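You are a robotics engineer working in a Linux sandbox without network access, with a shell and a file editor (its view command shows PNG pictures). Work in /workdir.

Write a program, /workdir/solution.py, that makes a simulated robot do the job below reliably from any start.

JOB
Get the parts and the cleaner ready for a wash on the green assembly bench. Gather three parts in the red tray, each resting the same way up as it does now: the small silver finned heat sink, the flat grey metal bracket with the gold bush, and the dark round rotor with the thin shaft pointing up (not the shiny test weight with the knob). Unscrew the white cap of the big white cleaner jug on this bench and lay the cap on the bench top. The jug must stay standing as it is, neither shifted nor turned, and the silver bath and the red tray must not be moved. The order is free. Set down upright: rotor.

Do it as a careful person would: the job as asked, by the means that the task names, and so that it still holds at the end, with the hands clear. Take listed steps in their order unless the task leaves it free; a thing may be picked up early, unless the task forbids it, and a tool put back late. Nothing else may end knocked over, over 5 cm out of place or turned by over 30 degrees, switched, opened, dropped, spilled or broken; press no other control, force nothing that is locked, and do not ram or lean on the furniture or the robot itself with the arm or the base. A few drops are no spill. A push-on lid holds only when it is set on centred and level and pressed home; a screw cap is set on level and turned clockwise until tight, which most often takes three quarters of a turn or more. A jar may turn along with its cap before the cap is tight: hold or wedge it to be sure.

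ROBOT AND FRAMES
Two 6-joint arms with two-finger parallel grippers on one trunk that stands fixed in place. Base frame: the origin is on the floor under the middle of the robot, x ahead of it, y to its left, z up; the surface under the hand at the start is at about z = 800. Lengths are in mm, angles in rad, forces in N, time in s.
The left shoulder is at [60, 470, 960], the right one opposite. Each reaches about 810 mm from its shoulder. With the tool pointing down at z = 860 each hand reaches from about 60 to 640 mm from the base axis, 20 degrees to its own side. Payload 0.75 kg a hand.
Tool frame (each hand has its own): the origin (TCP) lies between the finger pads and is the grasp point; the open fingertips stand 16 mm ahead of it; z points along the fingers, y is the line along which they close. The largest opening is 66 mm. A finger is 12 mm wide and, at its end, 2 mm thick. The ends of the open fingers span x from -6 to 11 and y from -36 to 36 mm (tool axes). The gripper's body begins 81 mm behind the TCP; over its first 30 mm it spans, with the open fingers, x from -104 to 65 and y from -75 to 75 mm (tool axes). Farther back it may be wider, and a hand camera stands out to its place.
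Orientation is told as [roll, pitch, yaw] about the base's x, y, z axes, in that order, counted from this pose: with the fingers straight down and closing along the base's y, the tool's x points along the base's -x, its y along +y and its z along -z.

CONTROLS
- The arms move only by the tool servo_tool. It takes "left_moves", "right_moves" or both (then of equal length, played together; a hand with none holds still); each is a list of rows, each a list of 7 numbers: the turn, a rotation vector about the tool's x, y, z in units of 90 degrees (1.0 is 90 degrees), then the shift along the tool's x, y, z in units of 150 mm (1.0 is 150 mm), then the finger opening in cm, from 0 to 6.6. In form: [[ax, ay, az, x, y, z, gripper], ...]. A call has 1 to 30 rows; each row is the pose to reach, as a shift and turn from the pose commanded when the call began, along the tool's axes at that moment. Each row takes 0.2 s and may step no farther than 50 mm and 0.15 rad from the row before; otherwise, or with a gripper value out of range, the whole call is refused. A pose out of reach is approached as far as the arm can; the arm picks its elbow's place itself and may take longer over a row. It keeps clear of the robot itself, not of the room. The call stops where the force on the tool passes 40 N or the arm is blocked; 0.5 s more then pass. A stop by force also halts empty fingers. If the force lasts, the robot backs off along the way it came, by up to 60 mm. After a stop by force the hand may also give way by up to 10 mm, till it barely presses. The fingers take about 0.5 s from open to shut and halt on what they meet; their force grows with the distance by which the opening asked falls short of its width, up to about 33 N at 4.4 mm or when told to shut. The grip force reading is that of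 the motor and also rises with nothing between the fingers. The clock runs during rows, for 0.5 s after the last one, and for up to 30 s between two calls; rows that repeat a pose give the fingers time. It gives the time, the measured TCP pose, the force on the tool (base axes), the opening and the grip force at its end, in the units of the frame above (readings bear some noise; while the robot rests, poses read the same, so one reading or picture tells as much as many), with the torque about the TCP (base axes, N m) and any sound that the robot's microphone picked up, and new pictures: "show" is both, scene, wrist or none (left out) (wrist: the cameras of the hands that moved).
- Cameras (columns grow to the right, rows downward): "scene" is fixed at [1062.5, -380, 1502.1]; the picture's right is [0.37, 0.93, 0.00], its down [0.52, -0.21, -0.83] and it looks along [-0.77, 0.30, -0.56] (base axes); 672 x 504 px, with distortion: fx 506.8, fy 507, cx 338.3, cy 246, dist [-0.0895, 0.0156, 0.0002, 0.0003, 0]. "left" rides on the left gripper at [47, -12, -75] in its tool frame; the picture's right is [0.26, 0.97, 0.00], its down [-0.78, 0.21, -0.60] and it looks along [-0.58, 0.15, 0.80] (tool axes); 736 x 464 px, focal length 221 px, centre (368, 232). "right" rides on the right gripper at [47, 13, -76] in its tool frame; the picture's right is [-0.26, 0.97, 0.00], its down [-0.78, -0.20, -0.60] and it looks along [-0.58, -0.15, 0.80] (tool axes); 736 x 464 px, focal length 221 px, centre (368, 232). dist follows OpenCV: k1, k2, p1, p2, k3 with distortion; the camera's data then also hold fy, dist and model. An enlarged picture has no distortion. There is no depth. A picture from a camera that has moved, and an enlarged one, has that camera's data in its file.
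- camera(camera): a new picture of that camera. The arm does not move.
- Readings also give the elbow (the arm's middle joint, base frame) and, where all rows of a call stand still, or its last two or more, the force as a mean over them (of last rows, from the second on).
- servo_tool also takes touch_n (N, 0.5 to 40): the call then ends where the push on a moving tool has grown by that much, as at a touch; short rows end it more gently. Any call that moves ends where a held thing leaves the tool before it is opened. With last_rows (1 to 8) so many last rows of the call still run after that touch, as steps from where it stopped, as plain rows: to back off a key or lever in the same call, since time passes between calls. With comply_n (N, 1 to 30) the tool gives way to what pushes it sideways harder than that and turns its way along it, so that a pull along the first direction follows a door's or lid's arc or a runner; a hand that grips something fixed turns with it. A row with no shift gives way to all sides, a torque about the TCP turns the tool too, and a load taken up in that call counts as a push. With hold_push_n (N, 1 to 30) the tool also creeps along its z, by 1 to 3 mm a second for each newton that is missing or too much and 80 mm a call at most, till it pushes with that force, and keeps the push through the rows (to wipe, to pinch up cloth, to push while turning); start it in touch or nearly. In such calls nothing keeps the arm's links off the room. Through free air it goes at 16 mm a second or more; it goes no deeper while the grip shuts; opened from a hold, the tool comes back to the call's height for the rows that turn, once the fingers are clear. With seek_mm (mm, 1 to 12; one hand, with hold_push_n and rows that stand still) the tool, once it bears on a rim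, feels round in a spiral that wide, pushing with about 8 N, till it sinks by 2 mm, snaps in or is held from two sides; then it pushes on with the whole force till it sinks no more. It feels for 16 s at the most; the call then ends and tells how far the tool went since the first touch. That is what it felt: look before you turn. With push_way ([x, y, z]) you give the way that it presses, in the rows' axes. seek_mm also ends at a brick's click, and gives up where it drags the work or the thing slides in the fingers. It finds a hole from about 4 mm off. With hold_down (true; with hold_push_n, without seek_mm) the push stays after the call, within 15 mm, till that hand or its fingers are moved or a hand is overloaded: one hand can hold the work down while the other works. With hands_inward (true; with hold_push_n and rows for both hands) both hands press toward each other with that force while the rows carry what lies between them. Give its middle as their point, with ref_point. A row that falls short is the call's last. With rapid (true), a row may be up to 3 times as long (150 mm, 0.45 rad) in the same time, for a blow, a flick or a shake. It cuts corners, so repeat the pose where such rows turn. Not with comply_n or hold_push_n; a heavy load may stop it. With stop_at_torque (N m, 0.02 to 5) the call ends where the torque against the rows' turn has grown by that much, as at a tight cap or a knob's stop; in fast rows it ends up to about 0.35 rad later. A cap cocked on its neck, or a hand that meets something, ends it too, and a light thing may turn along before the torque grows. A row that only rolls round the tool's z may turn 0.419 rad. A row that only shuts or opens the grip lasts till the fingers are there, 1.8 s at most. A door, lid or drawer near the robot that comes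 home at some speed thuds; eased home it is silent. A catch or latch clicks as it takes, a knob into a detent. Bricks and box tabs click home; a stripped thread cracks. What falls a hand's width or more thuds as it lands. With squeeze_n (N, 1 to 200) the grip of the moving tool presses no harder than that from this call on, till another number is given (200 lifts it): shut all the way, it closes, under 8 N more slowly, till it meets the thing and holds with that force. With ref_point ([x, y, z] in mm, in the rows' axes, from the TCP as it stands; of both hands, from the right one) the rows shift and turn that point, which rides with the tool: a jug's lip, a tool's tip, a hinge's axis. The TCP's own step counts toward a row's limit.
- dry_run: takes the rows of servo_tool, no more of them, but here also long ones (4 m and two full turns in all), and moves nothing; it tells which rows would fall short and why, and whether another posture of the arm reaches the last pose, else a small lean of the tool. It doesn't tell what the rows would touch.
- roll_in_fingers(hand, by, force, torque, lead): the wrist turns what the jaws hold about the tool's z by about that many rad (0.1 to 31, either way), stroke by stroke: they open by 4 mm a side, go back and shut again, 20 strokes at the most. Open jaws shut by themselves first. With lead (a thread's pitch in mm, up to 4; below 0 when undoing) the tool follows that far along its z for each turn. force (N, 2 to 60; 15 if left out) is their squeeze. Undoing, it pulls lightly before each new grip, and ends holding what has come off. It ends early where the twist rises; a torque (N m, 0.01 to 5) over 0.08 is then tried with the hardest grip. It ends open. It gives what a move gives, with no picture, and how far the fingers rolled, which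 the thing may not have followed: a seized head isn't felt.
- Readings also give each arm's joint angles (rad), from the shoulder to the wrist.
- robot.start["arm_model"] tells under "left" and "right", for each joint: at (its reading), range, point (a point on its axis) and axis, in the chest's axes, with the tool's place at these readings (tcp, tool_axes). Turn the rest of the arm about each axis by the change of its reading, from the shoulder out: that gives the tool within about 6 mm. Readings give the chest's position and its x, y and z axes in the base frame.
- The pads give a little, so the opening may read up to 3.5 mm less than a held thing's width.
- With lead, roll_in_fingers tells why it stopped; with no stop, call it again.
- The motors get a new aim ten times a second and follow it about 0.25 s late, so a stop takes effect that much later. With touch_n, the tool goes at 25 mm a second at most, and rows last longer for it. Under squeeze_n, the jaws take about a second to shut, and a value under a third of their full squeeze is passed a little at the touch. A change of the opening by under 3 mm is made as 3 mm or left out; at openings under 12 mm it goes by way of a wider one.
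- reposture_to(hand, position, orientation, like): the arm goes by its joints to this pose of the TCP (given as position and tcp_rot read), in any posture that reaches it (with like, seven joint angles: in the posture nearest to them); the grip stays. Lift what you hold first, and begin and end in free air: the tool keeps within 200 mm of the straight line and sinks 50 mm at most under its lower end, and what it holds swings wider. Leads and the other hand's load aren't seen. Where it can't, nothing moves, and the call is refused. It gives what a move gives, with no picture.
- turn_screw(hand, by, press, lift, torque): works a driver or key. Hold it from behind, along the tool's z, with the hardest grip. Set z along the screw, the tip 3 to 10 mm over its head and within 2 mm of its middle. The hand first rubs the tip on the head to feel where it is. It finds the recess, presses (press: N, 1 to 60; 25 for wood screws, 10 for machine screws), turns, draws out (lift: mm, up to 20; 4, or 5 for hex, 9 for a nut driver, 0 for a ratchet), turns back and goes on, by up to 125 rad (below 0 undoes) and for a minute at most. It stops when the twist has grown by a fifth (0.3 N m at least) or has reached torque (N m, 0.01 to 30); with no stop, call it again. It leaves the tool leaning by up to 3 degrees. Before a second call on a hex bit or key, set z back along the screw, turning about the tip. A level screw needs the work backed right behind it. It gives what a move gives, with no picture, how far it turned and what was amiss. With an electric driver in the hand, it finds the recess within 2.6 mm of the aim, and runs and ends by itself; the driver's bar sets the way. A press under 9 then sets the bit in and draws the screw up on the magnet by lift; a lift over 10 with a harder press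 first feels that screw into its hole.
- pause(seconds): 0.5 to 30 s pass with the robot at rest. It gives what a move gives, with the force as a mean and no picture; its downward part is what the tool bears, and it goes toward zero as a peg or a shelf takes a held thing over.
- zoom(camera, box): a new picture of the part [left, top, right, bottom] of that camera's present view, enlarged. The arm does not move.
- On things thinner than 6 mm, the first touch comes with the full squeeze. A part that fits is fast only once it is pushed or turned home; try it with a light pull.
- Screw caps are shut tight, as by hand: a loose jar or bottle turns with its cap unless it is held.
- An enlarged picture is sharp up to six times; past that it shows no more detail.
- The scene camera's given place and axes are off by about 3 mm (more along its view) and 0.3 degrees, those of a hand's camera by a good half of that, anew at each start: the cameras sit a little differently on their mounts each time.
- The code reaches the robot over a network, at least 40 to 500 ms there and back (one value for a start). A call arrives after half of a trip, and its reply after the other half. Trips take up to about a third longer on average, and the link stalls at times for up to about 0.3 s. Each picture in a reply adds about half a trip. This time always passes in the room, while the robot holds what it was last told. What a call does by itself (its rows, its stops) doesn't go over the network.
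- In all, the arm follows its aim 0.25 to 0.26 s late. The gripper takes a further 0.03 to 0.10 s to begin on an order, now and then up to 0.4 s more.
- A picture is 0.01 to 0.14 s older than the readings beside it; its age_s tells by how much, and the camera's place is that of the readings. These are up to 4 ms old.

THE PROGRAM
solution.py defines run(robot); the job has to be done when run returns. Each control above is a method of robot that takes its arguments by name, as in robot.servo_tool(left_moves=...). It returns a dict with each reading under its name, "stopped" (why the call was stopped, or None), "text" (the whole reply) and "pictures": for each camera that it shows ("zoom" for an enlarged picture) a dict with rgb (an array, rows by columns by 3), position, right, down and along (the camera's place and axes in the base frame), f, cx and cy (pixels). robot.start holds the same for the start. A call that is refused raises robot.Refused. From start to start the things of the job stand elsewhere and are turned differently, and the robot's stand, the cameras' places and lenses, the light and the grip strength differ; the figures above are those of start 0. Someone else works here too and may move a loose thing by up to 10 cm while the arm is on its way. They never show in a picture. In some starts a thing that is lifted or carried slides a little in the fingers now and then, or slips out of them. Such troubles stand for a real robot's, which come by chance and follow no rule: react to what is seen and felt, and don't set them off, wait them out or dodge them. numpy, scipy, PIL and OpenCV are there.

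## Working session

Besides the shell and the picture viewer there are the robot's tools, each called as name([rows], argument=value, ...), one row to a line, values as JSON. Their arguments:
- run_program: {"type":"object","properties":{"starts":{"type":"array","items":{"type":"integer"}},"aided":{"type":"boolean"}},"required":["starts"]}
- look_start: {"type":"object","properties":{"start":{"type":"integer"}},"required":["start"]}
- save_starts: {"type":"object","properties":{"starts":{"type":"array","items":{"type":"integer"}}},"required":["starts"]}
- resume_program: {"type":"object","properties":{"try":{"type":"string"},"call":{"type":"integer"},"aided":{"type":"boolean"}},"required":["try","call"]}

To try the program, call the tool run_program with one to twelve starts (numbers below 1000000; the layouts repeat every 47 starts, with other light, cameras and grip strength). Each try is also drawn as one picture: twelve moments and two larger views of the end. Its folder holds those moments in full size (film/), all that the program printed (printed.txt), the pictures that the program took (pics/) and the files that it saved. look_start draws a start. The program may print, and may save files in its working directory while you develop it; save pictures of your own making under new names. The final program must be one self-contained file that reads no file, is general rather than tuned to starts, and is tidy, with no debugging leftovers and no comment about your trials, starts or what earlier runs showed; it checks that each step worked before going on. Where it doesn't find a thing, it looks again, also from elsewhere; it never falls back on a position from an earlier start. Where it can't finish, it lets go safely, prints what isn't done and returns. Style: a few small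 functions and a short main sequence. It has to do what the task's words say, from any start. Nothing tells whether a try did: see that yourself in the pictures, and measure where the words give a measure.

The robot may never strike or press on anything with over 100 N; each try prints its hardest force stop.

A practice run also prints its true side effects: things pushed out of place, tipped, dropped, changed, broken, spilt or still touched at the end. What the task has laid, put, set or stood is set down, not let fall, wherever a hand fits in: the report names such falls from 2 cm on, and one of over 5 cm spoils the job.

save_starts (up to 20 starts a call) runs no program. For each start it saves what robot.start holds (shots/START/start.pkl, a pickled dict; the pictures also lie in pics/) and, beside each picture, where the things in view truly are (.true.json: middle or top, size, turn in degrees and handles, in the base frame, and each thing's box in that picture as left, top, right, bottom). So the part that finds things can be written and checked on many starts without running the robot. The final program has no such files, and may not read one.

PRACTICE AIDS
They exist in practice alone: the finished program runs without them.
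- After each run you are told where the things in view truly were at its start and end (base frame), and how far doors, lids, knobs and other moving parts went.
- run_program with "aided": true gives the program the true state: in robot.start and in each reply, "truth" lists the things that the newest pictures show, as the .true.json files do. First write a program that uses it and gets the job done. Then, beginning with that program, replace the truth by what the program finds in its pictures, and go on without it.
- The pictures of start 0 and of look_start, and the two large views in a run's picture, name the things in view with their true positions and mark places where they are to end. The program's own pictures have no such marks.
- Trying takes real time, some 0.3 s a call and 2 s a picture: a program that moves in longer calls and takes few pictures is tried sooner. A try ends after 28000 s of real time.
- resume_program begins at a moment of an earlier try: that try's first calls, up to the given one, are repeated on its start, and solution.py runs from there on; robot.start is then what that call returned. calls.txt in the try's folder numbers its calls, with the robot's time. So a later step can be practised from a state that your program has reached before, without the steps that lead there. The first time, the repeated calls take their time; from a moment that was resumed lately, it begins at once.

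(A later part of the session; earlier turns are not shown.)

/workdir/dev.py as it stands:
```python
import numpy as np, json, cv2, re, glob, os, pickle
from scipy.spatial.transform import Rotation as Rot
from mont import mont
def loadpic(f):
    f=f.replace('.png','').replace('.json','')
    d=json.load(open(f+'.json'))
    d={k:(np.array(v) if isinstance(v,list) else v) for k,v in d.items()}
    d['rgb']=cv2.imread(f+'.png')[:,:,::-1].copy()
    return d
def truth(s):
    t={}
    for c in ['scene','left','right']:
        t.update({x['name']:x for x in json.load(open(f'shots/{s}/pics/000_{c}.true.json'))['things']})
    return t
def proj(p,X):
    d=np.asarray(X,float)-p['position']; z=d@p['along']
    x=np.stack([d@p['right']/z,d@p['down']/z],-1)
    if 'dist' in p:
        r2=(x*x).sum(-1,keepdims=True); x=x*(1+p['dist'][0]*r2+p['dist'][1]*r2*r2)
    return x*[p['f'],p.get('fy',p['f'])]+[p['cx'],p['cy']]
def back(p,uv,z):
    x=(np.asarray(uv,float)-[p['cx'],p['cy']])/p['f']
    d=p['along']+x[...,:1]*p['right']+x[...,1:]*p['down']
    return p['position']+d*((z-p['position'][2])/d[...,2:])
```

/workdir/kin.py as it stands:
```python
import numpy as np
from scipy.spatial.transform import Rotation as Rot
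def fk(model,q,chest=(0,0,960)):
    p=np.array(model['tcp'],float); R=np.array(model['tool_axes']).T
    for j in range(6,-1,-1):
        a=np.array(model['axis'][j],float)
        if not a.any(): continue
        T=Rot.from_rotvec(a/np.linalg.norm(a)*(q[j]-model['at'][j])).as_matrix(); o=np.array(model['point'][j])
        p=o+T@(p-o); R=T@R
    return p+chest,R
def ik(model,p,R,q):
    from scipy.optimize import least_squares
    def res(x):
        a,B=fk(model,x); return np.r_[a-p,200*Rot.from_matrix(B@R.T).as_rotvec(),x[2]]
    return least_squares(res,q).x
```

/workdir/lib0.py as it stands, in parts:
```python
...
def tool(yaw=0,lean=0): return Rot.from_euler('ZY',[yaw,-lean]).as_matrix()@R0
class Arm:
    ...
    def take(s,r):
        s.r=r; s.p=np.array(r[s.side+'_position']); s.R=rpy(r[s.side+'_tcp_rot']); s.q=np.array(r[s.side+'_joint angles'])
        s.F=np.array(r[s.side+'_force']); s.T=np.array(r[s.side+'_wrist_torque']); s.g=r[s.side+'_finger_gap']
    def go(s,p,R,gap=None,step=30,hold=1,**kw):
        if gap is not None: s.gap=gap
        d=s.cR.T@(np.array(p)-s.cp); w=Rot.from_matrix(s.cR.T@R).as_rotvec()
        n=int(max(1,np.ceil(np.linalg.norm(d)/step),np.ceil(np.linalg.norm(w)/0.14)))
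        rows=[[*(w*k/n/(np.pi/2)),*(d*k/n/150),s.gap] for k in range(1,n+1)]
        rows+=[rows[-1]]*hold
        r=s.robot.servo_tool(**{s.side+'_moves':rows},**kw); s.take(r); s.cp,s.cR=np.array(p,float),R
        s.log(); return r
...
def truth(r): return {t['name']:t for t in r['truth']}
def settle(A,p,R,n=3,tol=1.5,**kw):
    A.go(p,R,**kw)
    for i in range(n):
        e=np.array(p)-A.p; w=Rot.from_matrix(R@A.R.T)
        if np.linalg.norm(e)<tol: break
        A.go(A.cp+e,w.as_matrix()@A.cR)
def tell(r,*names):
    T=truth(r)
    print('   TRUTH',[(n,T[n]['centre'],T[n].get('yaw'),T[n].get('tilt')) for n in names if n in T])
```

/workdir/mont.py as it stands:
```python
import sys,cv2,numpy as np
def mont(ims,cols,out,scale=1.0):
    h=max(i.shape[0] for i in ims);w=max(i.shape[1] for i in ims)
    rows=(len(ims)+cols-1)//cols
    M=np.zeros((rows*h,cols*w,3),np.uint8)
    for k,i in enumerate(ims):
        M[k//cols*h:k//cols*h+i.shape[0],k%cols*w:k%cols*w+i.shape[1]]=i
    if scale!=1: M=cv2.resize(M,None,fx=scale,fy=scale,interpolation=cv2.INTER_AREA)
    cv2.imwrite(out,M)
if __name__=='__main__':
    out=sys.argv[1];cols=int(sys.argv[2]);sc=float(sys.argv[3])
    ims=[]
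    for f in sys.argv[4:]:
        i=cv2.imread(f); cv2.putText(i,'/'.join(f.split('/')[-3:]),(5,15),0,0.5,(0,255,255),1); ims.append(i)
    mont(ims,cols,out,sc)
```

```bash
cd /workdir; ls runs/006*; cat > t3.py <<'E'
import pickle,glob,numpy as np
from kin import *
np.set_printoptions(suppress=True,linewidth=200,precision=1)
for f in sorted(glob.glob('runs/006*/**/log.pkl',recursive=True)):
    m,log=pickle.load(open(f,'rb')); m=m['right']; prev=None; print(f)
    E=[]
    for i,(cp,cR,p,R,q,F) in enumerate(log):
        qc=ik(m,cp,cR,q); qm=ik(m,p,R,q)
        J=[0,1,3,4,5,6]
        if prev is not None and i<29 and '19' in f: print(i,'dcmd',(1000*(qc-prev[0]))[J].round(),'dq',(1000*(qm-prev[1]))[J].round(),'err',(1000*(qm-qc))[J].round(),(p-cp),'fk',fk(m,q)[0]-p)
        if prev is not None: E.append(np.r_[1000*(qm-prev[1])[J],1000*(qm-qc)[J]])
        prev=(qc,qm)
    E=np.array(E)
    for j in range(6):
        a=E[E[:,j]>6,6+j]; b=E[E[:,j]<-6,6+j]
        print(j,'up %.1f +- %.1f (%d)  down %.1f +- %.1f (%d)'%(a.mean(),a.std(),len(a),b.mean(),b.std(),len(b)))
E
python3 t3.py
```

```text
runs/006_start19:
calls.txt
film
film.png
log.pkl
pics
printed.txt
solution.py

runs/006_start3:
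calls.txt
film
film.png
log.pkl
pics
printed.txt
solution.py

runs/006_start7:
calls.txt
film
film.png
log.pkl
pics
printed.txt
solution.py
runs/006_start19/log.pkl
1 dcmd [-0. -0.  0.  0. -0. -0.] dq [ 0.  2. -3.  0.  2.  0.] err [-5.  7. -1. -6.  3. -7.] [ 1.6 -3.  -2.8] fk [-0.   0.1 -0.4]
2 dcmd [  0.  12.  24.   0. -36.  -0.] dq [ -0.   4.  12.  -0. -33.  -1.] err [ -6.  -1. -13.  -6.   6.  -8.] [ 4.3 -1.3  4.1] fk [-0.3  0.2 -0.3]
3 dcmd [  0.  13.  22.   0. -35.  -0.] dq [  4.  13.  23.   2. -35.   3.] err [ -2.  -1. -12.  -4.   6.  -5.] [3.  0.1 4. ] fk [-0.1 -0.4 -0.5]
4 dcmd [-12. -17.  28.  -0. -11. -12.] dq [ -4.   1.  27.  -0. -10.  -4.] err [  6.  17. -13.  -5.   7.   3.] [ 0.5  2.3 -3.6] fk [-0.1  0.3  0.3]
5 dcmd [ 3.  3. -8. -0.  5.  3.] dq [-0. -1.  2. -0. -1. -0.] err [ 2. 13. -3. -5.  1. -1.] [ 0.   0.2 -4.8] fk [-0.5  0.2 -0.1]
6 dcmd [  2.   8.   8.   0. -15.   2.] dq [  0.  -0.   1.  -1. -12.   1.] err [ 1.  5. -9. -5.  5. -2.] [1.8 0.4 0.5] fk [ 0.1 -0.4  0.1]
7 dcmd [-219. -156.  139.   -0.   18. -389.] dq [-213. -141.  150.   -1.    6. -379.] err [ 6. 21.  2. -6. -7.  8.] [-0.3  1.2 -8.6] fk [ 0.2 -0.   0.1]
8 dcmd [ 0.  0. -0. -0.  0.  0.] dq [-0. -1.  1.  1.  0. -1.] err [ 5. 20.  3. -5. -7.  7.] [-0.7  1.  -8.6] fk [-0.  -0.1 -0.5]
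9 dcmd [  0.  15.  23.   0. -37.  -0.] dq [ -3.  -1.  17.   1. -29.  -3.] err [ 3.  4. -3. -4.  2.  4.] [ 0.2  0.5 -0.9] fk [-0.3  0.3 -0.6]
10 dcmd [  0.  16.  21.   0. -37.  -0.] dq [ -0.  -0.  22.  -0. -33.  -0.] err [  3. -12.  -2.  -4.   6.   4.] [-0.1  0.3  5.2] fk [-0.3 -0.1 -0.5]
11 dcmd [ 12.  -2. -13.   0.  15.  12.] dq [ 8.  2. -1. -1.  5. 10.] err [-1. -8. 10. -5. -4.  3.] [-1.3 -2.1  0.5] fk [-0.   0.3 -0. ]
12 dcmd [18.  2. -5.  0.  3. 18.] dq [15.  4. -7.  0.  7. 14.] err [-3. -6.  8. -5. -1. -1.] [-1.1 -2.9  0.2] fk [-0.   0.4  0.3]
13 dcmd [ 1.  4.  6.  0. -9.  1.] dq [ 4.  4.  2.  1. -3.  5.] err [-0. -6.  4. -4.  5.  3.] [-1.6 -1.6  1.3] fk [-0.2  0.5  0.3]
14 dcmd [    2.   275.  -580.    -1.   305. -1039.] dq [    2.   276.  -574.    -1.   295. -1034.] err [-0. -5. 11. -4. -5.  9.] [-1.  -1.6 -0.6] fk [-0.   0.8  0.2]
15 dcmd [-0. -0.  0. -0. -0. -0.] dq [ 1.  2. -6.  0.  4.  0.] err [ 0. -3.  4. -4. -0.  9.] [-0.5 -1.1  0.3] fk [ 0.2  0.2 -0.2]
16 dcmd [ -0.   6.  30.   0. -36.   0.] dq [ -0.   5.  14.   1. -25.  -5.] err [ -0.  -5. -12.  -3.  11.   4.] [ 1.  -0.4  5.8] fk [0.1 0.1 0.3]
17 dcmd [ -0.   8.  28.   0. -35.   0.] dq [ -0.   9.  24.  -0. -33.  -0.] err [ -0.  -4. -15.  -3.  14.   4.] [ 1.5 -0.3  6.5] fk [-0.1  0.2 -0.1]
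18 dcmd [-8.  3.  0. -0. -4. -8.] dq [-3.  5.  2. -1. -4. -6.] err [  5.  -2. -13.  -5.  14.   5.] [0.1 1.5 5.1] fk [ 0.2 -0.1  0. ]
19 dcmd [ -1.  -0. -15.  -0.  15.  -1.] dq [-2.  1. -1.  0.  2. -2.] err [ 4. -2.  1. -5.  1.  4.] [-0.8  0.6  0.6] fk [-0.1  0.2 -0.7]
20 dcmd [ -1.  33. -42.  -0.   9.  -1.] dq [ -1.  29. -34.  -0.   7.  -1.] err [ 3. -5.  9. -5. -0.  4.] [-2.3 -0.1 -0.1] fk [-0.1 -0.4  0. ]
21 dcmd [-105.  165. -167.    0. -548.  353.] dq [-106.  164. -157.    3. -542.  344.] err [ 2. -6. 19. -1.  5. -6.] [-5.1 -0.3 -4.3] fk [ 0.1 -0.7  0.2]
22 dcmd [ 0.  0. -0.  0.  0. -0.] dq [-0.  1. -4.  0.  2.  1.] err [ 2. -4. 15. -1.  7. -4.] [-4.7 -0.3 -3.9] fk [ 0.3 -0.8 -0.6]
23 dcmd [  0.  10.  23.   0. -33.  -0.] dq [  0.  13.   2.  -1. -31.   1.] err [ 2. -1. -6. -3.  9. -3.] [-0.5  0.9  2.3] fk [ 0.2 -0.6 -0.1]
24 dcmd [  0.  11.  21.   0. -32.  -0.] dq [ -1.   9.  21.   2. -31.  -2.] err [ 1. -3. -6. -1. 11. -5.] [-0.6  0.7  3.1] fk [ 0.5 -0.4  0.3]
25 dcmd [ -4. -10.  18.   3.  -8.  -6.] dq [-3.  1. 13. -1. -5. -1.] err [  2.   8. -11.  -5.  14.   0.] [-0.4  0.8 -2.3] fk [ 0.  -0.2  0. ]
26 dcmd [  2. -23.  33.  -2. -11.   3.] dq [ 0.  1. 29.  0. -8. -1.] err [  0.  32. -16.  -2.  16.  -4.] [ -0.5  -0.3 -15.3] fk [ 0.3 -0.2  0.9]
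27 dcmd [  5.  10.   1.  -4. -12.   7.] dq [  0.  -1.   6.  -2. -16.   3.] err [ -5.  20. -11.  -0.  12.  -8.] [ 0.5 -2.9 -9.6] fk [ 0.4 -0.2  0.8]
28 dcmd [ 285. -748.  784.    2.  515.    1.] dq [ 285. -753.  796.   -6.  498.    8.] err [-4. 16.  1. -8. -5. -0.] [ 2.3 -1.9 -5.5] fk [ 0.1 -0.1 -0.2]
0 up -4.3 +- 1.6 (10)  down 3.7 +- 2.6 (10)
1 up -5.4 +- 3.6 (29)  down 17.9 +- 12.9 (6)
2 up -8.3 +- 7.9 (42)  down 11.3 +- 7.5 (17)
3 up -0.2 +- 0.0 (1)  down -5.5 +- 5.2 (2)
4 up -1.3 +- 3.6 (14)  down 8.7 +- 5.2 (44)
5 up -5.1 +- 5.0 (13)  down 4.9 +- 4.6 (11)
runs/006_start3/log.pkl
0 up -3.1 +- 2.0 (12)  down 3.5 +- 1.4 (12)
1 up -1.9 +- 3.1 (26)  down 24.8 +- 13.8 (5)
2 up -7.1 +- 5.0 (43)  down 7.7 +- 6.5 (23)
3 up -1.1 +- 3.1 (6)  down -3.2 +- 5.9 (3)
4 up 2.2 +- 6.0 (15)  down 8.6 +- 5.4 (40)
5 up -3.8 +- 2.9 (12)  down 4.4 +- 3.5 (10)
runs/006_start7/log.pkl
0 up -1.2 +- 1.7 (13)  down 1.7 +- 2.1 (16)
1 up 0.7 +- 3.9 (20)  down 33.3 +- 7.4 (8)
2 up -9.5 +- 6.5 (54)  down 1.7 +- 7.4 (13)
3 up -2.5 +- 6.6 (9)  down -8.3 +- 4.4 (6)
4 up 3.6 +- 5.2 (12)  down 10.8 +- 5.5 (54)
5 up -1.5 +- 4.3 (14)  down 3.5 +- 4.1 (19)
```

```bash
cd /workdir; cat > t1b.py <<'E'
from dev import *
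ims=[]
for run,s,f in [('003_start19',19,'006_zoom'),('003_start24',24,'005_zoom')]:
    p=loadpic(f'runs/{run}/pics/{f}'); c=truth(s)['cleaner jug cap']['centre']
    g=np.arange(-50,150,.25); X,Z=np.meshgrid(g,np.arange(50,-100,-.25))
    uv=proj(p,np.stack([c[0]+X,c[1]+0*X,c[2]+Z],-1)).astype(np.float32)
    im=cv2.remap(p['rgb'][:,:,::-1].copy(),uv[...,0],uv[...,1],cv2.INTER_CUBIC)
    for k in range(0,800,40):
        for j in range(0,600,40): cv2.circle(im,(k,j),1 if (k,j)!=(200,200) else 4,(0,0,255),-1)
    ims.append(im)
mont(ims,2,'v/a.png')
E
python3 t1b.py
cat lib0.py > solution.py; cat >> solution.py <<'E'
def run(robot):
    np.set_printoptions(suppress=True,linewidth=200)
    T=truth(robot.start)
    R=Arm(robot,'right'); L=Arm(robot,'left')
    c=np.array(T['cleaner jug cap']['centre'])
    az=np.arctan2(c[1]-470,c[0]-60); u=np.array([np.cos(az),np.sin(az),0])
    L.go([300,470,1200],tool(0,0.3))
    L.go(c-60*u+[0,0,70],tool(0,0.1),show='wrist')
    robot.zoom(camera='left',box=[250,80,486,230])
    L.go(c-25*u+[0,0,45],tool(0,0),show='wrist')
    settle(L,c+[0,0,6],tool(0),n=4)
    r=robot.camera(camera='left')
    robot.zoom(camera='left',box=[250,120,486,300])
    for k in range(2):
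        r=robot.roll_in_fingers(hand='left',by=-(3 if k==0 else 12),lead=-4,force=20); L.take(r); L.log(); print(r['text'][:400])
        r=robot.camera(camera='scene'); tell(r,'cleaner jug','cleaner jug cap')
    r=L.go(L.cp+[0,0,30],L.cR,gap=0,show='both'); tell(r,'cleaner jug','cleaner jug cap')
E
```

```text
Traceback (most recent call last):
  File "/workdir/t1b.py", line 4, in <module>
    p=loadpic(f'runs/{run}/pics/{f}'); c=truth(s)['cleaner jug cap']['centre']
  File "/workdir/dev.py", line 6, in loadpic
    d=json.load(open(f+'.json'))
                ~~~~^^^^^^^^^^^
FileNotFoundError: [Errno 2] No such file or directory: 'runs/003_start24/pics/005_zoom.json'
```

View /workdir/v/a.png

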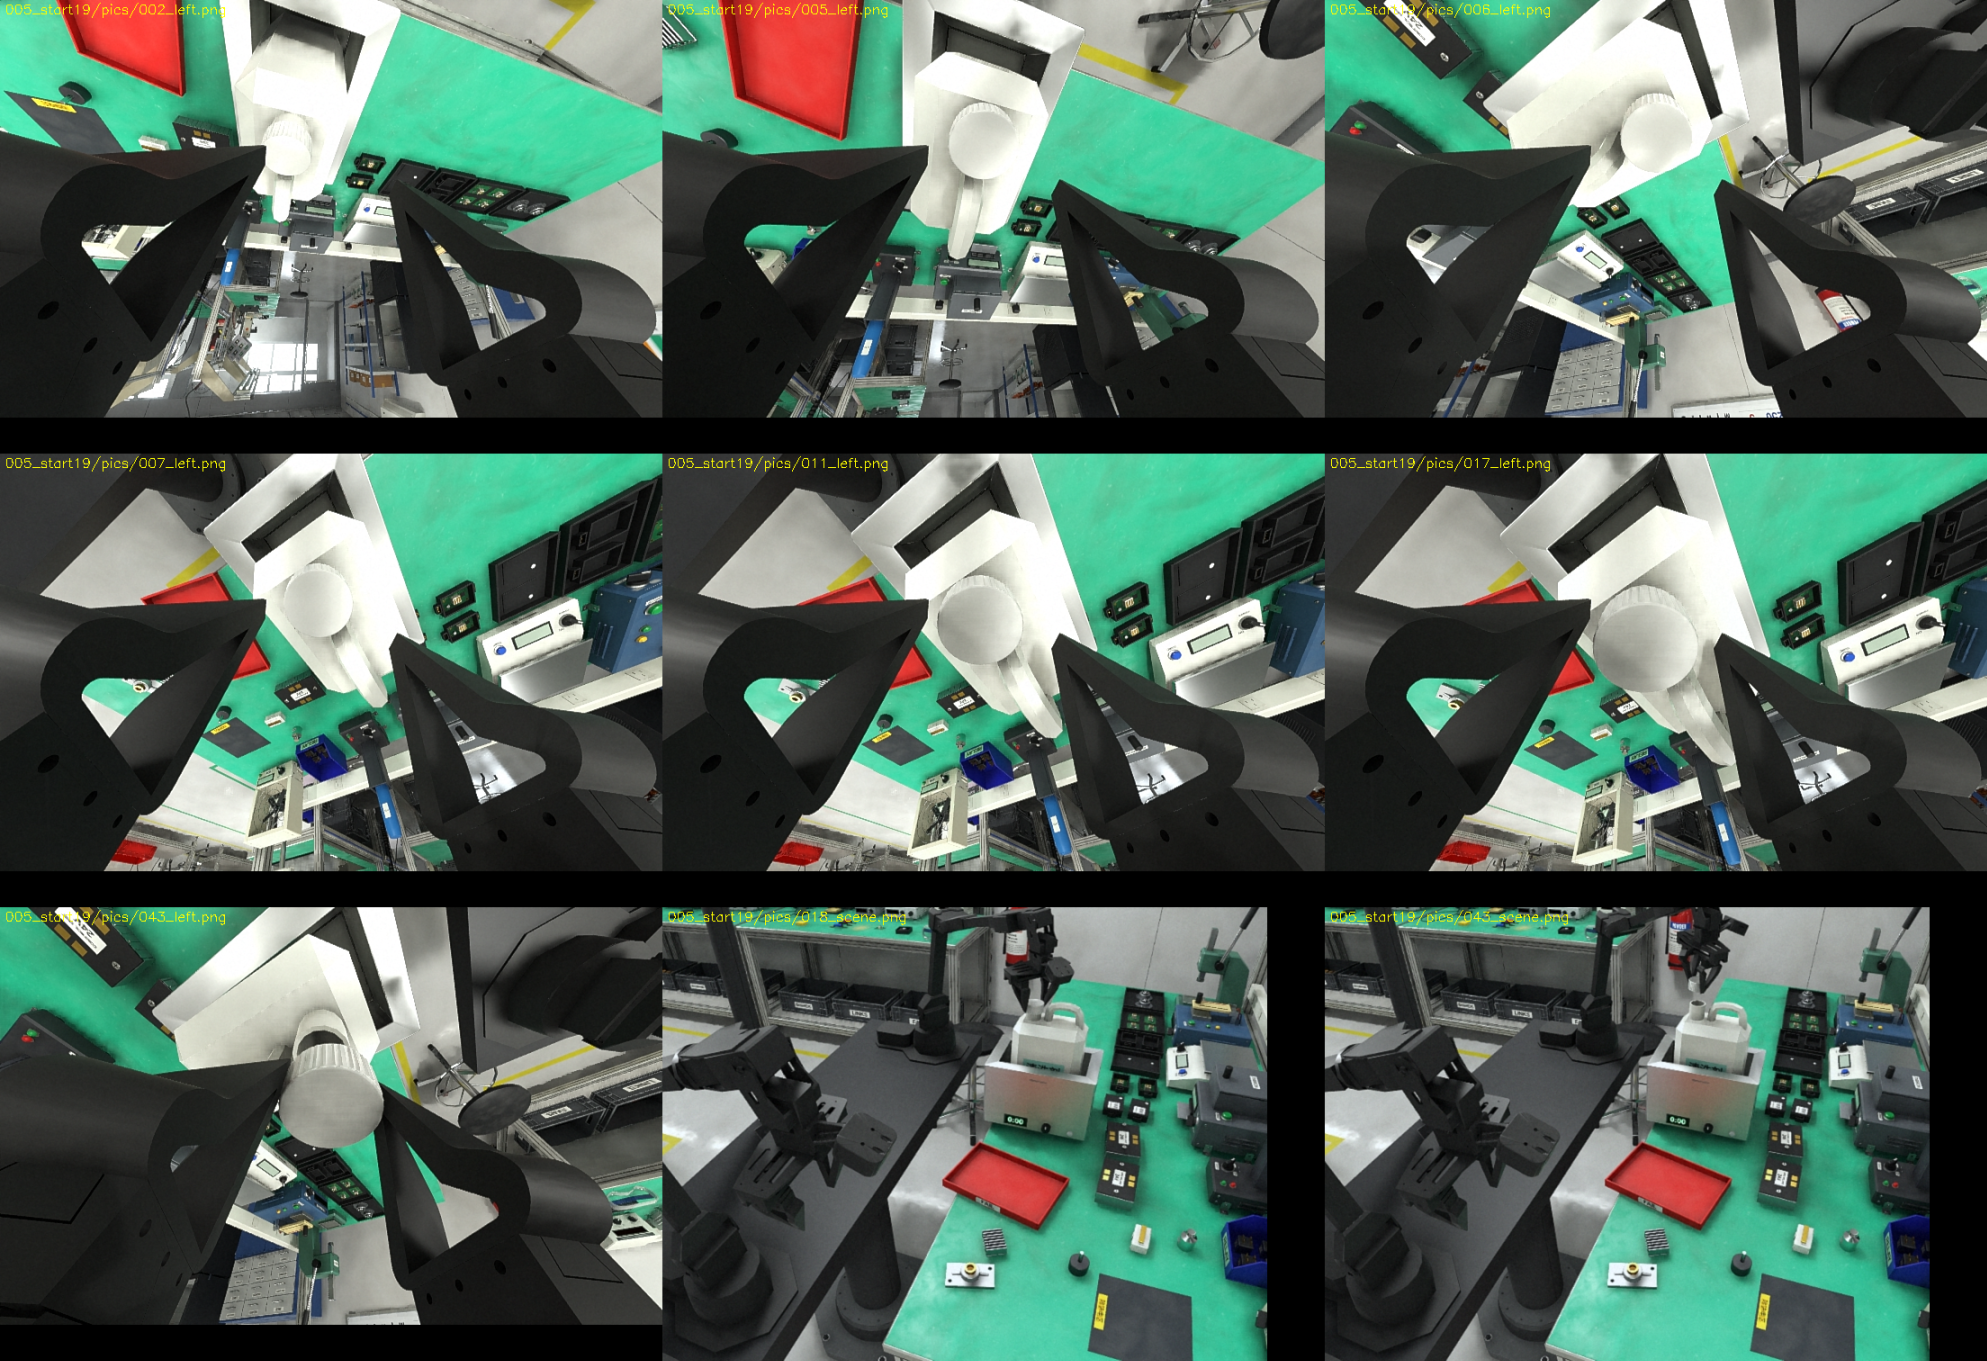

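run_program(starts=[19,0], aided=true)

```text
start 19: the program ran to its end; ended at 59 s after 16 calls; force stops 0; side effects: none; picture: runs/007_start19/film.png
truly, at the start (base frame, mm): heat sink middle [451.0, -191.0, 811.0], turned 117.0 degrees; tray middle [429.0, -20.0, 811.0], turned -14.0 degrees; bracket middle [429.0, -275.0, 811.0], turned 17.0 degrees; magnet rotor middle [619.0, -192.0, 825.0], turned -12.0 degrees; cleaner jug middle [449.0, 269.0, 997.0], turned 0.0 degrees; assembly bench top top [704.0, 450.0, 800.0], turned -90.0 degrees; cleaner jug cap middle [404.0, 270.0, 1108.0], turned 0.0 degrees; ultrasonic bath middle [445.0, 273.0, 890.0], turned 0.0 degrees; bracket bush middle [429.0, -275.0, 823.0], slid to 0.0 (shut 0.0, open 8.0)
truly, at the end (base frame, mm): heat sink middle [451.0, -191.0, 811.0], turned 117.0 degrees; tray middle [429.0, -20.0, 811.0], turned -14.0 degrees; bracket middle [429.0, -275.0, 811.0], turned 17.0 degrees; magnet rotor middle [619.0, -192.0, 825.0], turned -12.0 degrees; cleaner jug middle [459.0, 268.0, 997.0], turned 0.0 degrees; assembly bench top top [704.0, 450.0, 800.0], turned -90.0 degrees; cleaner jug cap middle [414.0, 268.0, 1109.0], turned 60.0 degrees; ultrasonic bath middle [445.0, 272.0, 890.0], turned 0.0 degrees; ultrasonic bath timer knob middle [479.0, 176.0, 832.0], turned to 0.0 degrees (shut 0.0, open 270.0); ultrasonic bath power button middle [540.0, 182.0, 826.0], slid to -0.0 (shut 0.0, open 2.0); bracket bush middle [429.0, -275.0, 823.0], slid to 0.0 (shut 0.0, open 8.0); control unit lid middle [670.0, 201.0, 832.0], turned to -0.0 degrees (shut 0.0, open 110.0)
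truly, parts that move: bracket bush slides from 0 (shut) to 8 (open) mm: 0 at the start, 0 to 0 on the way, 0 at the end; ultrasonic bath timer knob turns from 0 (shut) to 270 (open) degrees: 0 at the start, 0 to 0 on the way, 0 at the end; ultrasonic bath power button slides from 0 (shut) to 2 (open) mm: -0 at the start, -0 to -0 on the way, -0 at the end; control unit lid turns from 0 (shut) to 110 (open) degrees: -0 at the start, -0 to -0 on the way, -0 at the end; control unit lid turns from 0 (shut) to 110 (open) degrees: -0 at the start, -0 to -0 on the way, -0 at the end; control unit lid turns from 0 (shut) to 110 (open) degrees: -0 at the start, -0 to -0 on the way, -0 at the end
0.7 -0.1] F [ 1.  -2.5  7.5] T [0.25 0.28 0.06] g 66.1 0.0 q [ 0.529  0.15   0.     1.194 -0.003  1.792  0.522] None
left t 7.8 cmd [ 407.7  268.2 1108.5] err [-3.2  1.   1.9] [ 0.1 -0.1 -0.2] F [-8.6  3.4 -3.8] T [ 0.11  0.05 -0.03] g 66.1 0.1 q [0.524 0.161 0.    1.196 0.009 1.792 0.524] None
left t 8.8 cmd [ 407.2  269.  1112.1] err [-1.9  0.9 -1.6] [ 0.1  0.3 -0.1] F [-8.2  4.2 -5.6] T [-0.13  0.06 -0.04] g 66.1 0.0 q [0.524 0.162 0.    1.194 0.003 1.792 0.525] None
left t 10.0 cmd [ 405.9  269.1 1115.6] err [-0.8  1.9 -1.4] [0.3 0.5 0.1] F [-13.7   9.1 -13. ] T [-0.26 -0.26 -0.07] g 66.1 0.0 q [ 0.524  0.162  0.     1.182 -0.002  1.803  0.525] None
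left t 53.5 cmd [ 405.9  269.1 1115.6] err [ 1.6 -5.1 39.4] [  0.9  -0.2 133.7] F [ -9.8   6.6 -13. ] T [-0.25 -0.24 -0.05] g 66.1 0.1 q [ 0.538  0.248  0.     0.916 -0.005  1.991  2.871] the force on the tool changed by as much as was asked; the commanded pose is now the measured one
time_s: 53.5
left_position: [407.5, 264.0, 1155.0]
left_tcp_rot: [0.0, -0.017, 2.335]
left_force: [-9.8, 6.6, -13.0]
left_wrist_torque: [-0.25, -0.24, -0.05]
left_finger_gap: 66.1
left_grasp_force: 0.1
left_joint angles: [0.538, 0.248, 0.0, 0.916, -0.005, 1.991, 2.871]
left_elbow: [173.1, 403.0, 1235.9]
right_position: [300.0, -469.9, 1158.3]
right_tcp_rot: [0.0, 0.011, 0.002]
right_force: [-0.7, 
   TRUTH [('cleaner jug', [459.0, 268.0, 997.0], 0.0, 0), ('cleaner jug cap', [414.0, 268.0, 1109.0], 60.0, 0)]
left t 57.2 cmd [ 405.9  269.1 1115.6] err [-0.  -4.6 42.5] [  0.9  -0.1 133.7] F [-6.3  3.3 -7.5] T [-0.13 -0.07 -0.03] g 0.0 15.6 q [ 0.538  0.248  0.     0.906 -0.003  2.004  2.871] the jaws are shut, and hold nothing
time_s: 57.2
left_position: [405.9, 264.5, 1158.1]
left_tcp_rot: [0.002, -0.017, 2.335]
left_force: [-6.3, 3.3, -7.5]
left_mean force: [-6.52, 3.89, -7.87]
left_wrist_torque: [-0.13, -0.07, -0.03]
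left_finger_gap: 0.0
left_grasp_force: 15.6
left_joint angles: [0.538, 0.248, 0.0, 0.906, -0.003, 2.004, 2.871]
left_elbow: [173.1, 403.0, 1235.9]
right_position: [300.0, -469.9, 1158.3]
right_tcp_rot: [
   TRUTH [('cleaner jug', [459.0, 268.0, 997.0], 0.0, 0), ('cleaner jug cap', [414.0, 268.0, 1109.0], 60.0, 0)]
left t 58.5 cmd [ 405.9  269.1 1145.6] err [-1.6 -3.3 46.1] [ -0.    0.  133.8] F [-21.   11.4 -21.1] T [-0.22 -0.29  0.  ] g 0.0 15.4 q [ 0.538  0.319  0.     0.668 -0.003  2.157  2.871] None
   TRUTH [('cleaner jug', [459.0, 268.0, 997.0], 0.0, 0), ('cleaner jug cap', [414.0, 268.0, 1109.0], 60.0, 0)]

start 0: the program ran to its end; ended at 46 s after 13 calls; force stops 0; side effects: none; picture: runs/007_start0/film.png
truly, at the start (base frame, mm): heat sink middle [319.0, -457.0, 811.0], turned -32.0 degrees; tray middle [350.0, -96.0, 811.0], turned -177.0 degrees; bracket middle [423.0, -355.0, 811.0], turned 130.0 degrees; magnet rotor middle [512.0, -222.0, 825.0], turned 176.0 degrees; cleaner jug middle [349.0, 167.0, 997.0], turned 0.0 degrees; assembly bench top top [604.0, 250.0, 800.0], turned -90.0 degrees; cleaner jug cap middle [304.0, 167.0, 1108.0], turned 0.0 degrees; bracket bush middle [423.0, -355.0, 823.0], slid to 0.0 (shut 0.0, open 8.0); ultrasonic bath middle [345.0, 171.0, 890.0], turned 0.0 degrees; loaded housing middle [545.0, 394.0, 811.0], turned -90.0 degrees; circuit board middle [545.0, 394.0, 810.0], turned -90.0 degrees; cover middle [549.0, 536.0, 805.0], turned -89.0 degrees
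truly, at the end (base frame, mm): heat sink middle [319.0, -457.0, 811.0], turned -32.0 degrees; tray middle [350.0, -96.0, 811.0], turned -177.0 degrees; bracket middle [423.0, -355.0, 811.0], turned 130.0 degrees; magnet rotor middle [512.0, -222.0, 825.0], turned 176.0 degrees; cleaner jug middle [349.0, 167.0, 997.0], turned 0.0 degrees; assembly bench top top [604.0, 250.0, 800.0], turned -90.0 degrees; cleaner jug cap middle [304.0, 167.0, 1109.0], turned 8.0 degrees; ultrasonic bath middle [345.0, 171.0, 890.0], turned 0.0 degrees; bracket bush middle [423.0, -355.0, 823.0], slid to 0.0 (shut 0.0, open 8.0); ultrasonic bath timer knob middle [379.0, 74.0, 832.0], turned to 0.0 degrees (shut 0.0, open 270.0); ultrasonic bath power button middle [439.0, 80.0, 826.0], slid to -0.0 (shut 0.0, open 2.0); control unit screw middle [567.0, 145.0, 841.0], slid to 0.0 (shut 0.0, open 6.0)
truly, parts that move: bracket bush slides from 0 (shut) to 8 (open) mm: 0 at the start, 0 to 0 on the way, 0 at the end; ultrasonic bath timer knob turns from 0 (shut) to 270 (open) degrees: 0 at the start, 0 to 0 on the way, 0 at the end; ultrasonic bath power button slides from 0 (shut) to 2 (open) mm: -0 at the start, -0 to -0 on the way, -0 at the end; control unit screw slides from 0 (shut) to 6 (open) mm: 0 at the start, 0 to 0 on the way, 0 at the end; control unit lid turns from 0 (shut) to 110 (open) degrees: -0 at the start, -0 to -0 on the way, -0 at the end
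0.5 -0.6 -0.1] F [ -6.6  11.6 -13.8] T [-0.22 -0.26 -0.03] g 66.0 0.0 q [ 0.951 -0.072  0.     1.257 -0.098  1.899  0.915] None
left t 5.8 cmd [ 288.3  186.5 1153. ] err [-2.4  2.2 -2.1] [ 0.7 -0.2  0. ] F [ -9.7  10.7 -10.7] T [0.33 0.13 0.06] g 66.0 0.0 q [ 0.901  0.061  0.     1.189 -0.01   1.899  0.895] None
left t 7.2 cmd [ 304.  167. 1114.] err [0.2 1.4 2.1] [ 0.1 -0.6  0. ] F [-0.2 -1.7  8.2] T [0.3  0.19 0.02] g 66.0 0.0 q [ 0.895  0.117  0.     1.234 -0.009  1.785  0.892] None
left t 8.2 cmd [ 303.8  165.6 1111.9] err [0.  0.8 2. ] [ 0.1 -0.7 -0.1] F [-2.4 -0.6  4.4] T [ 0.11  0.05 -0.01] g 66.0 0.1 q [ 0.895  0.122  0.     1.236 -0.002  1.782  0.892] None
left t 39.7 cmd [ 303.8  165.6 1111.9] err [-0.9  6.6 52.4] [ 0.6 -1.2 62.1] F [ -8.8  10.7 -13.9] T [-0.31 -0.19 -0.06] g 66.0 0.1 q [ 0.892  0.169  0.     0.997 -0.012  1.979  1.97 ] the force on the tool changed by as much as was asked; the commanded pose is now the measured one
time_s: 39.7
left_position: [302.9, 172.2, 1164.3]
left_tcp_rot: [-0.003, -0.012, 1.084]
left_force: [-8.8, 10.7, -13.9]
left_wrist_torque: [-0.31, -0.19, -0.06]
left_finger_gap: 66.0
left_grasp_force: 0.1
left_joint angles: [0.892, 0.169, 0.0, 0.997, -0.012, 1.979, 1.97]
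left_elbow: [128.1, 385.0, 1246.1]
right_position: [300.7, -470.2, 1157.9]
right_tcp_rot: [0.002, 0.01, -0.004]
right_force: [0
   TRUTH [('cleaner jug', [349.0, 167.0, 997.0], 0.0, 0), ('cleaner jug cap', [304.0, 167.0, 1109.0], 8.0, 0)]
left t 44.3 cmd [ 303.8  165.6 1111.9] err [-0.9  6.7 54.8] [ 0.5 -1.1 62.1] F [-5.   7.6 -7.9] T [-0.13 -0.05 -0.03] g 0.0 26.0 q [ 0.892  0.169  0.     0.988 -0.012  1.983  1.97 ] the jaws are shut, and hold nothing
time_s: 44.3
left_position: [302.9, 172.3, 1166.7]
left_tcp_rot: [-0.005, -0.01, 1.084]
left_force: [-5.0, 7.6, -7.9]
left_mean force: [-6.08, 7.42, -9.14]
left_wrist_torque: [-0.13, -0.05, -0.03]
left_finger_gap: 0.0
left_grasp_force: 26.0
left_joint angles: [0.892, 0.169, 0.0, 0.988, -0.012, 1.983, 1.97]
left_elbow: [128.9, 385.0, 1246.0]
right_position: [300.7, -470.2, 1157.9]
right_tcp_rot: [0
   TRUTH [('cleaner jug', [349.0, 167.0, 997.0], 0.0, 0), ('cleaner jug cap', [304.0, 167.0, 1109.0], 8.0, 0)]
left t 45.6 cmd [ 303.8  165.6 1141.9] err [-2.3  8.3 56.1] [ 0.  -1.2 62.2] F [-12.1  16.6 -19.3] T [-0.32 -0.15 -0.02] g 0.0 25.8 q [ 0.892  0.229  0.     0.785 -0.012  2.121  1.972] None
   TRUTH [('cleaner jug', [349.0, 167.0, 997.0], 0.0, 0), ('cleaner jug cap', [304.0, 167.0, 1109.0], 8.0, 0)]
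```

```bash
cd /workdir; sed -i "s/,('003_start24',24,'005_zoom')//" t1b.py; python3 t1b.py; ls runs/007_start19/pics runs/007_start0/pics | grep png | tr '\n' ' '; python3 mont.py v/b.png 3 0.8 v/a.png runs/007_start19/pics/*zoom.png runs/007_start0/pics/*zoom.png  runs/007_start0/pics/002_left.png
```

```text
000_left.png 000_right.png 000_scene.png 002_left.png 003_zoom.png 004_left.png 008_left.png 009_zoom.png 012_scene.png 014_scene.png 015_left.png 015_scene.png 000_left.png 000_right.png 000_scene.png 002_left.png 003_zoom.png 004_left.png 011_left.png 012_zoom.png 015_scene.png 017_scene.png 018_left.png 018_scene.png 
```

View /workdir/v/b.png

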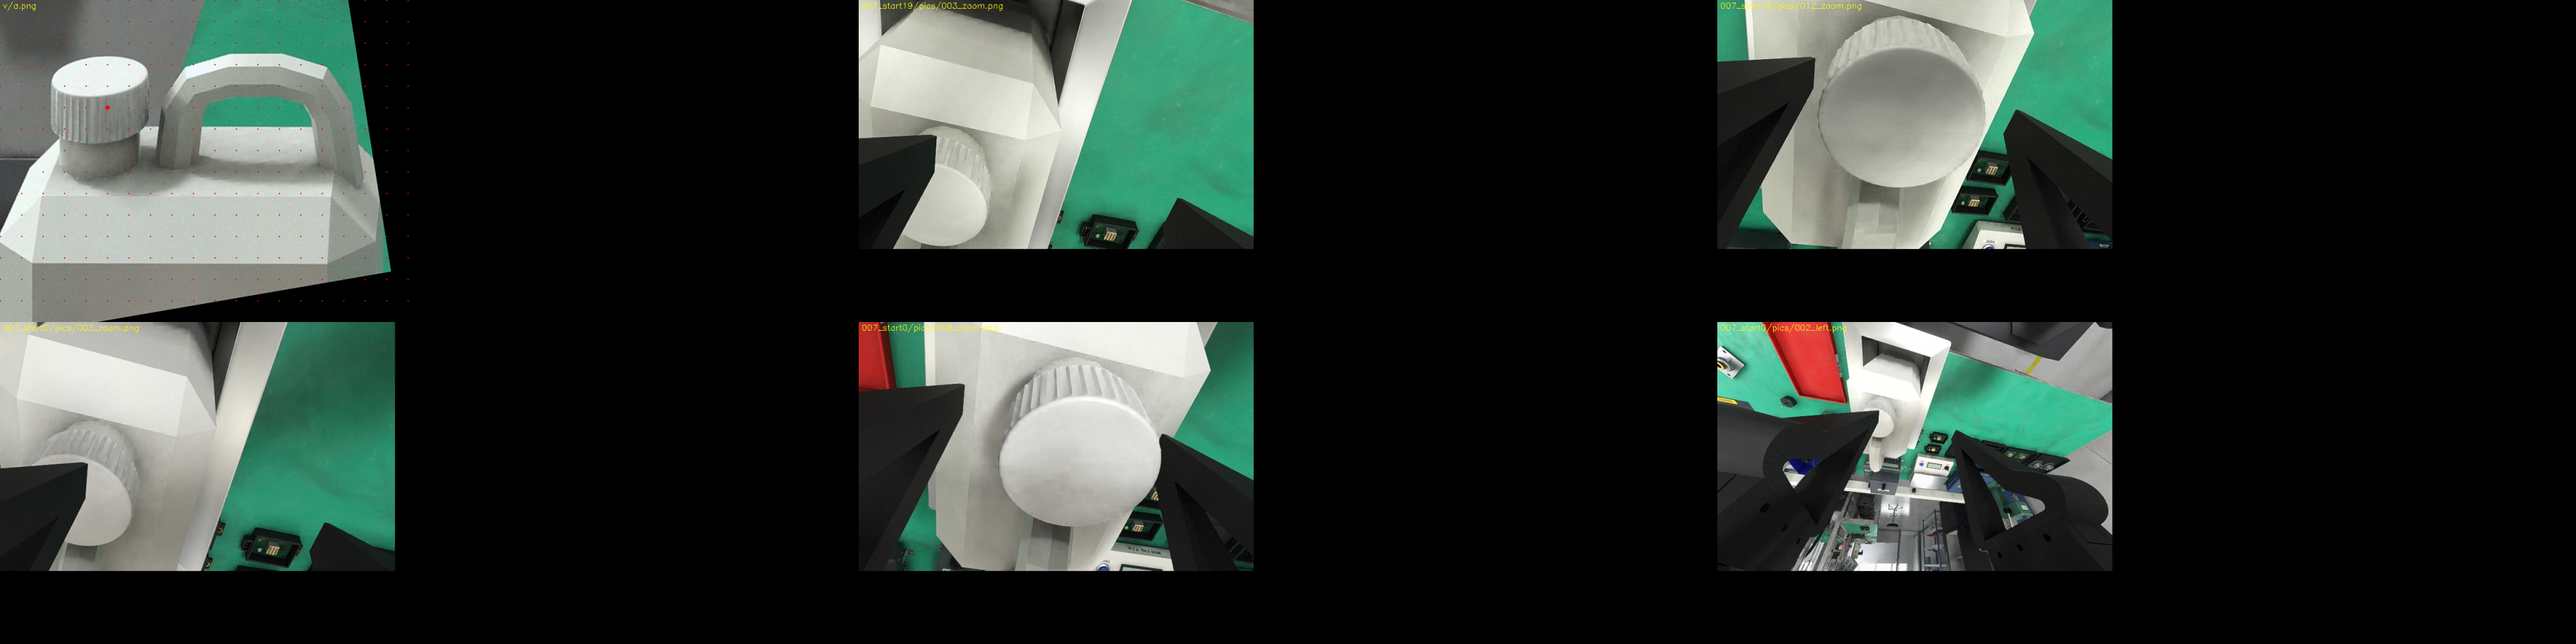

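```bash
cd /workdir; cat lib0.py > solution.py; cat >> solution.py <<'E'
def run(robot):
    np.set_printoptions(suppress=True,linewidth=200)
    T=truth(robot.start)
    R=Arm(robot,'right'); R.log=lambda:None
    c=(np.array(T['bracket']['centre'])+T['heat sink']['centre'])/2
    az=np.arctan2(c[1]+470,c[0]-60)
    for yaw,lean in [(0,0),(.8,0),(1.6,0),(2.4,0),(.8,0),(0,0),(-.8,0),(-1.6,0),(-2.4,0),(-.8,0),(0,0.5),(0,-.2)]:
        d=np.array([np.cos(az+yaw),np.sin(az+yaw),0])
        R.go(np.r_[c[:2],990]-d*(20+200*lean),tool(az+yaw,lean),show='wrist')
        print(R.p,R.r['right_tcp_rot'],R.q)
E
```

```text
(no output)
```

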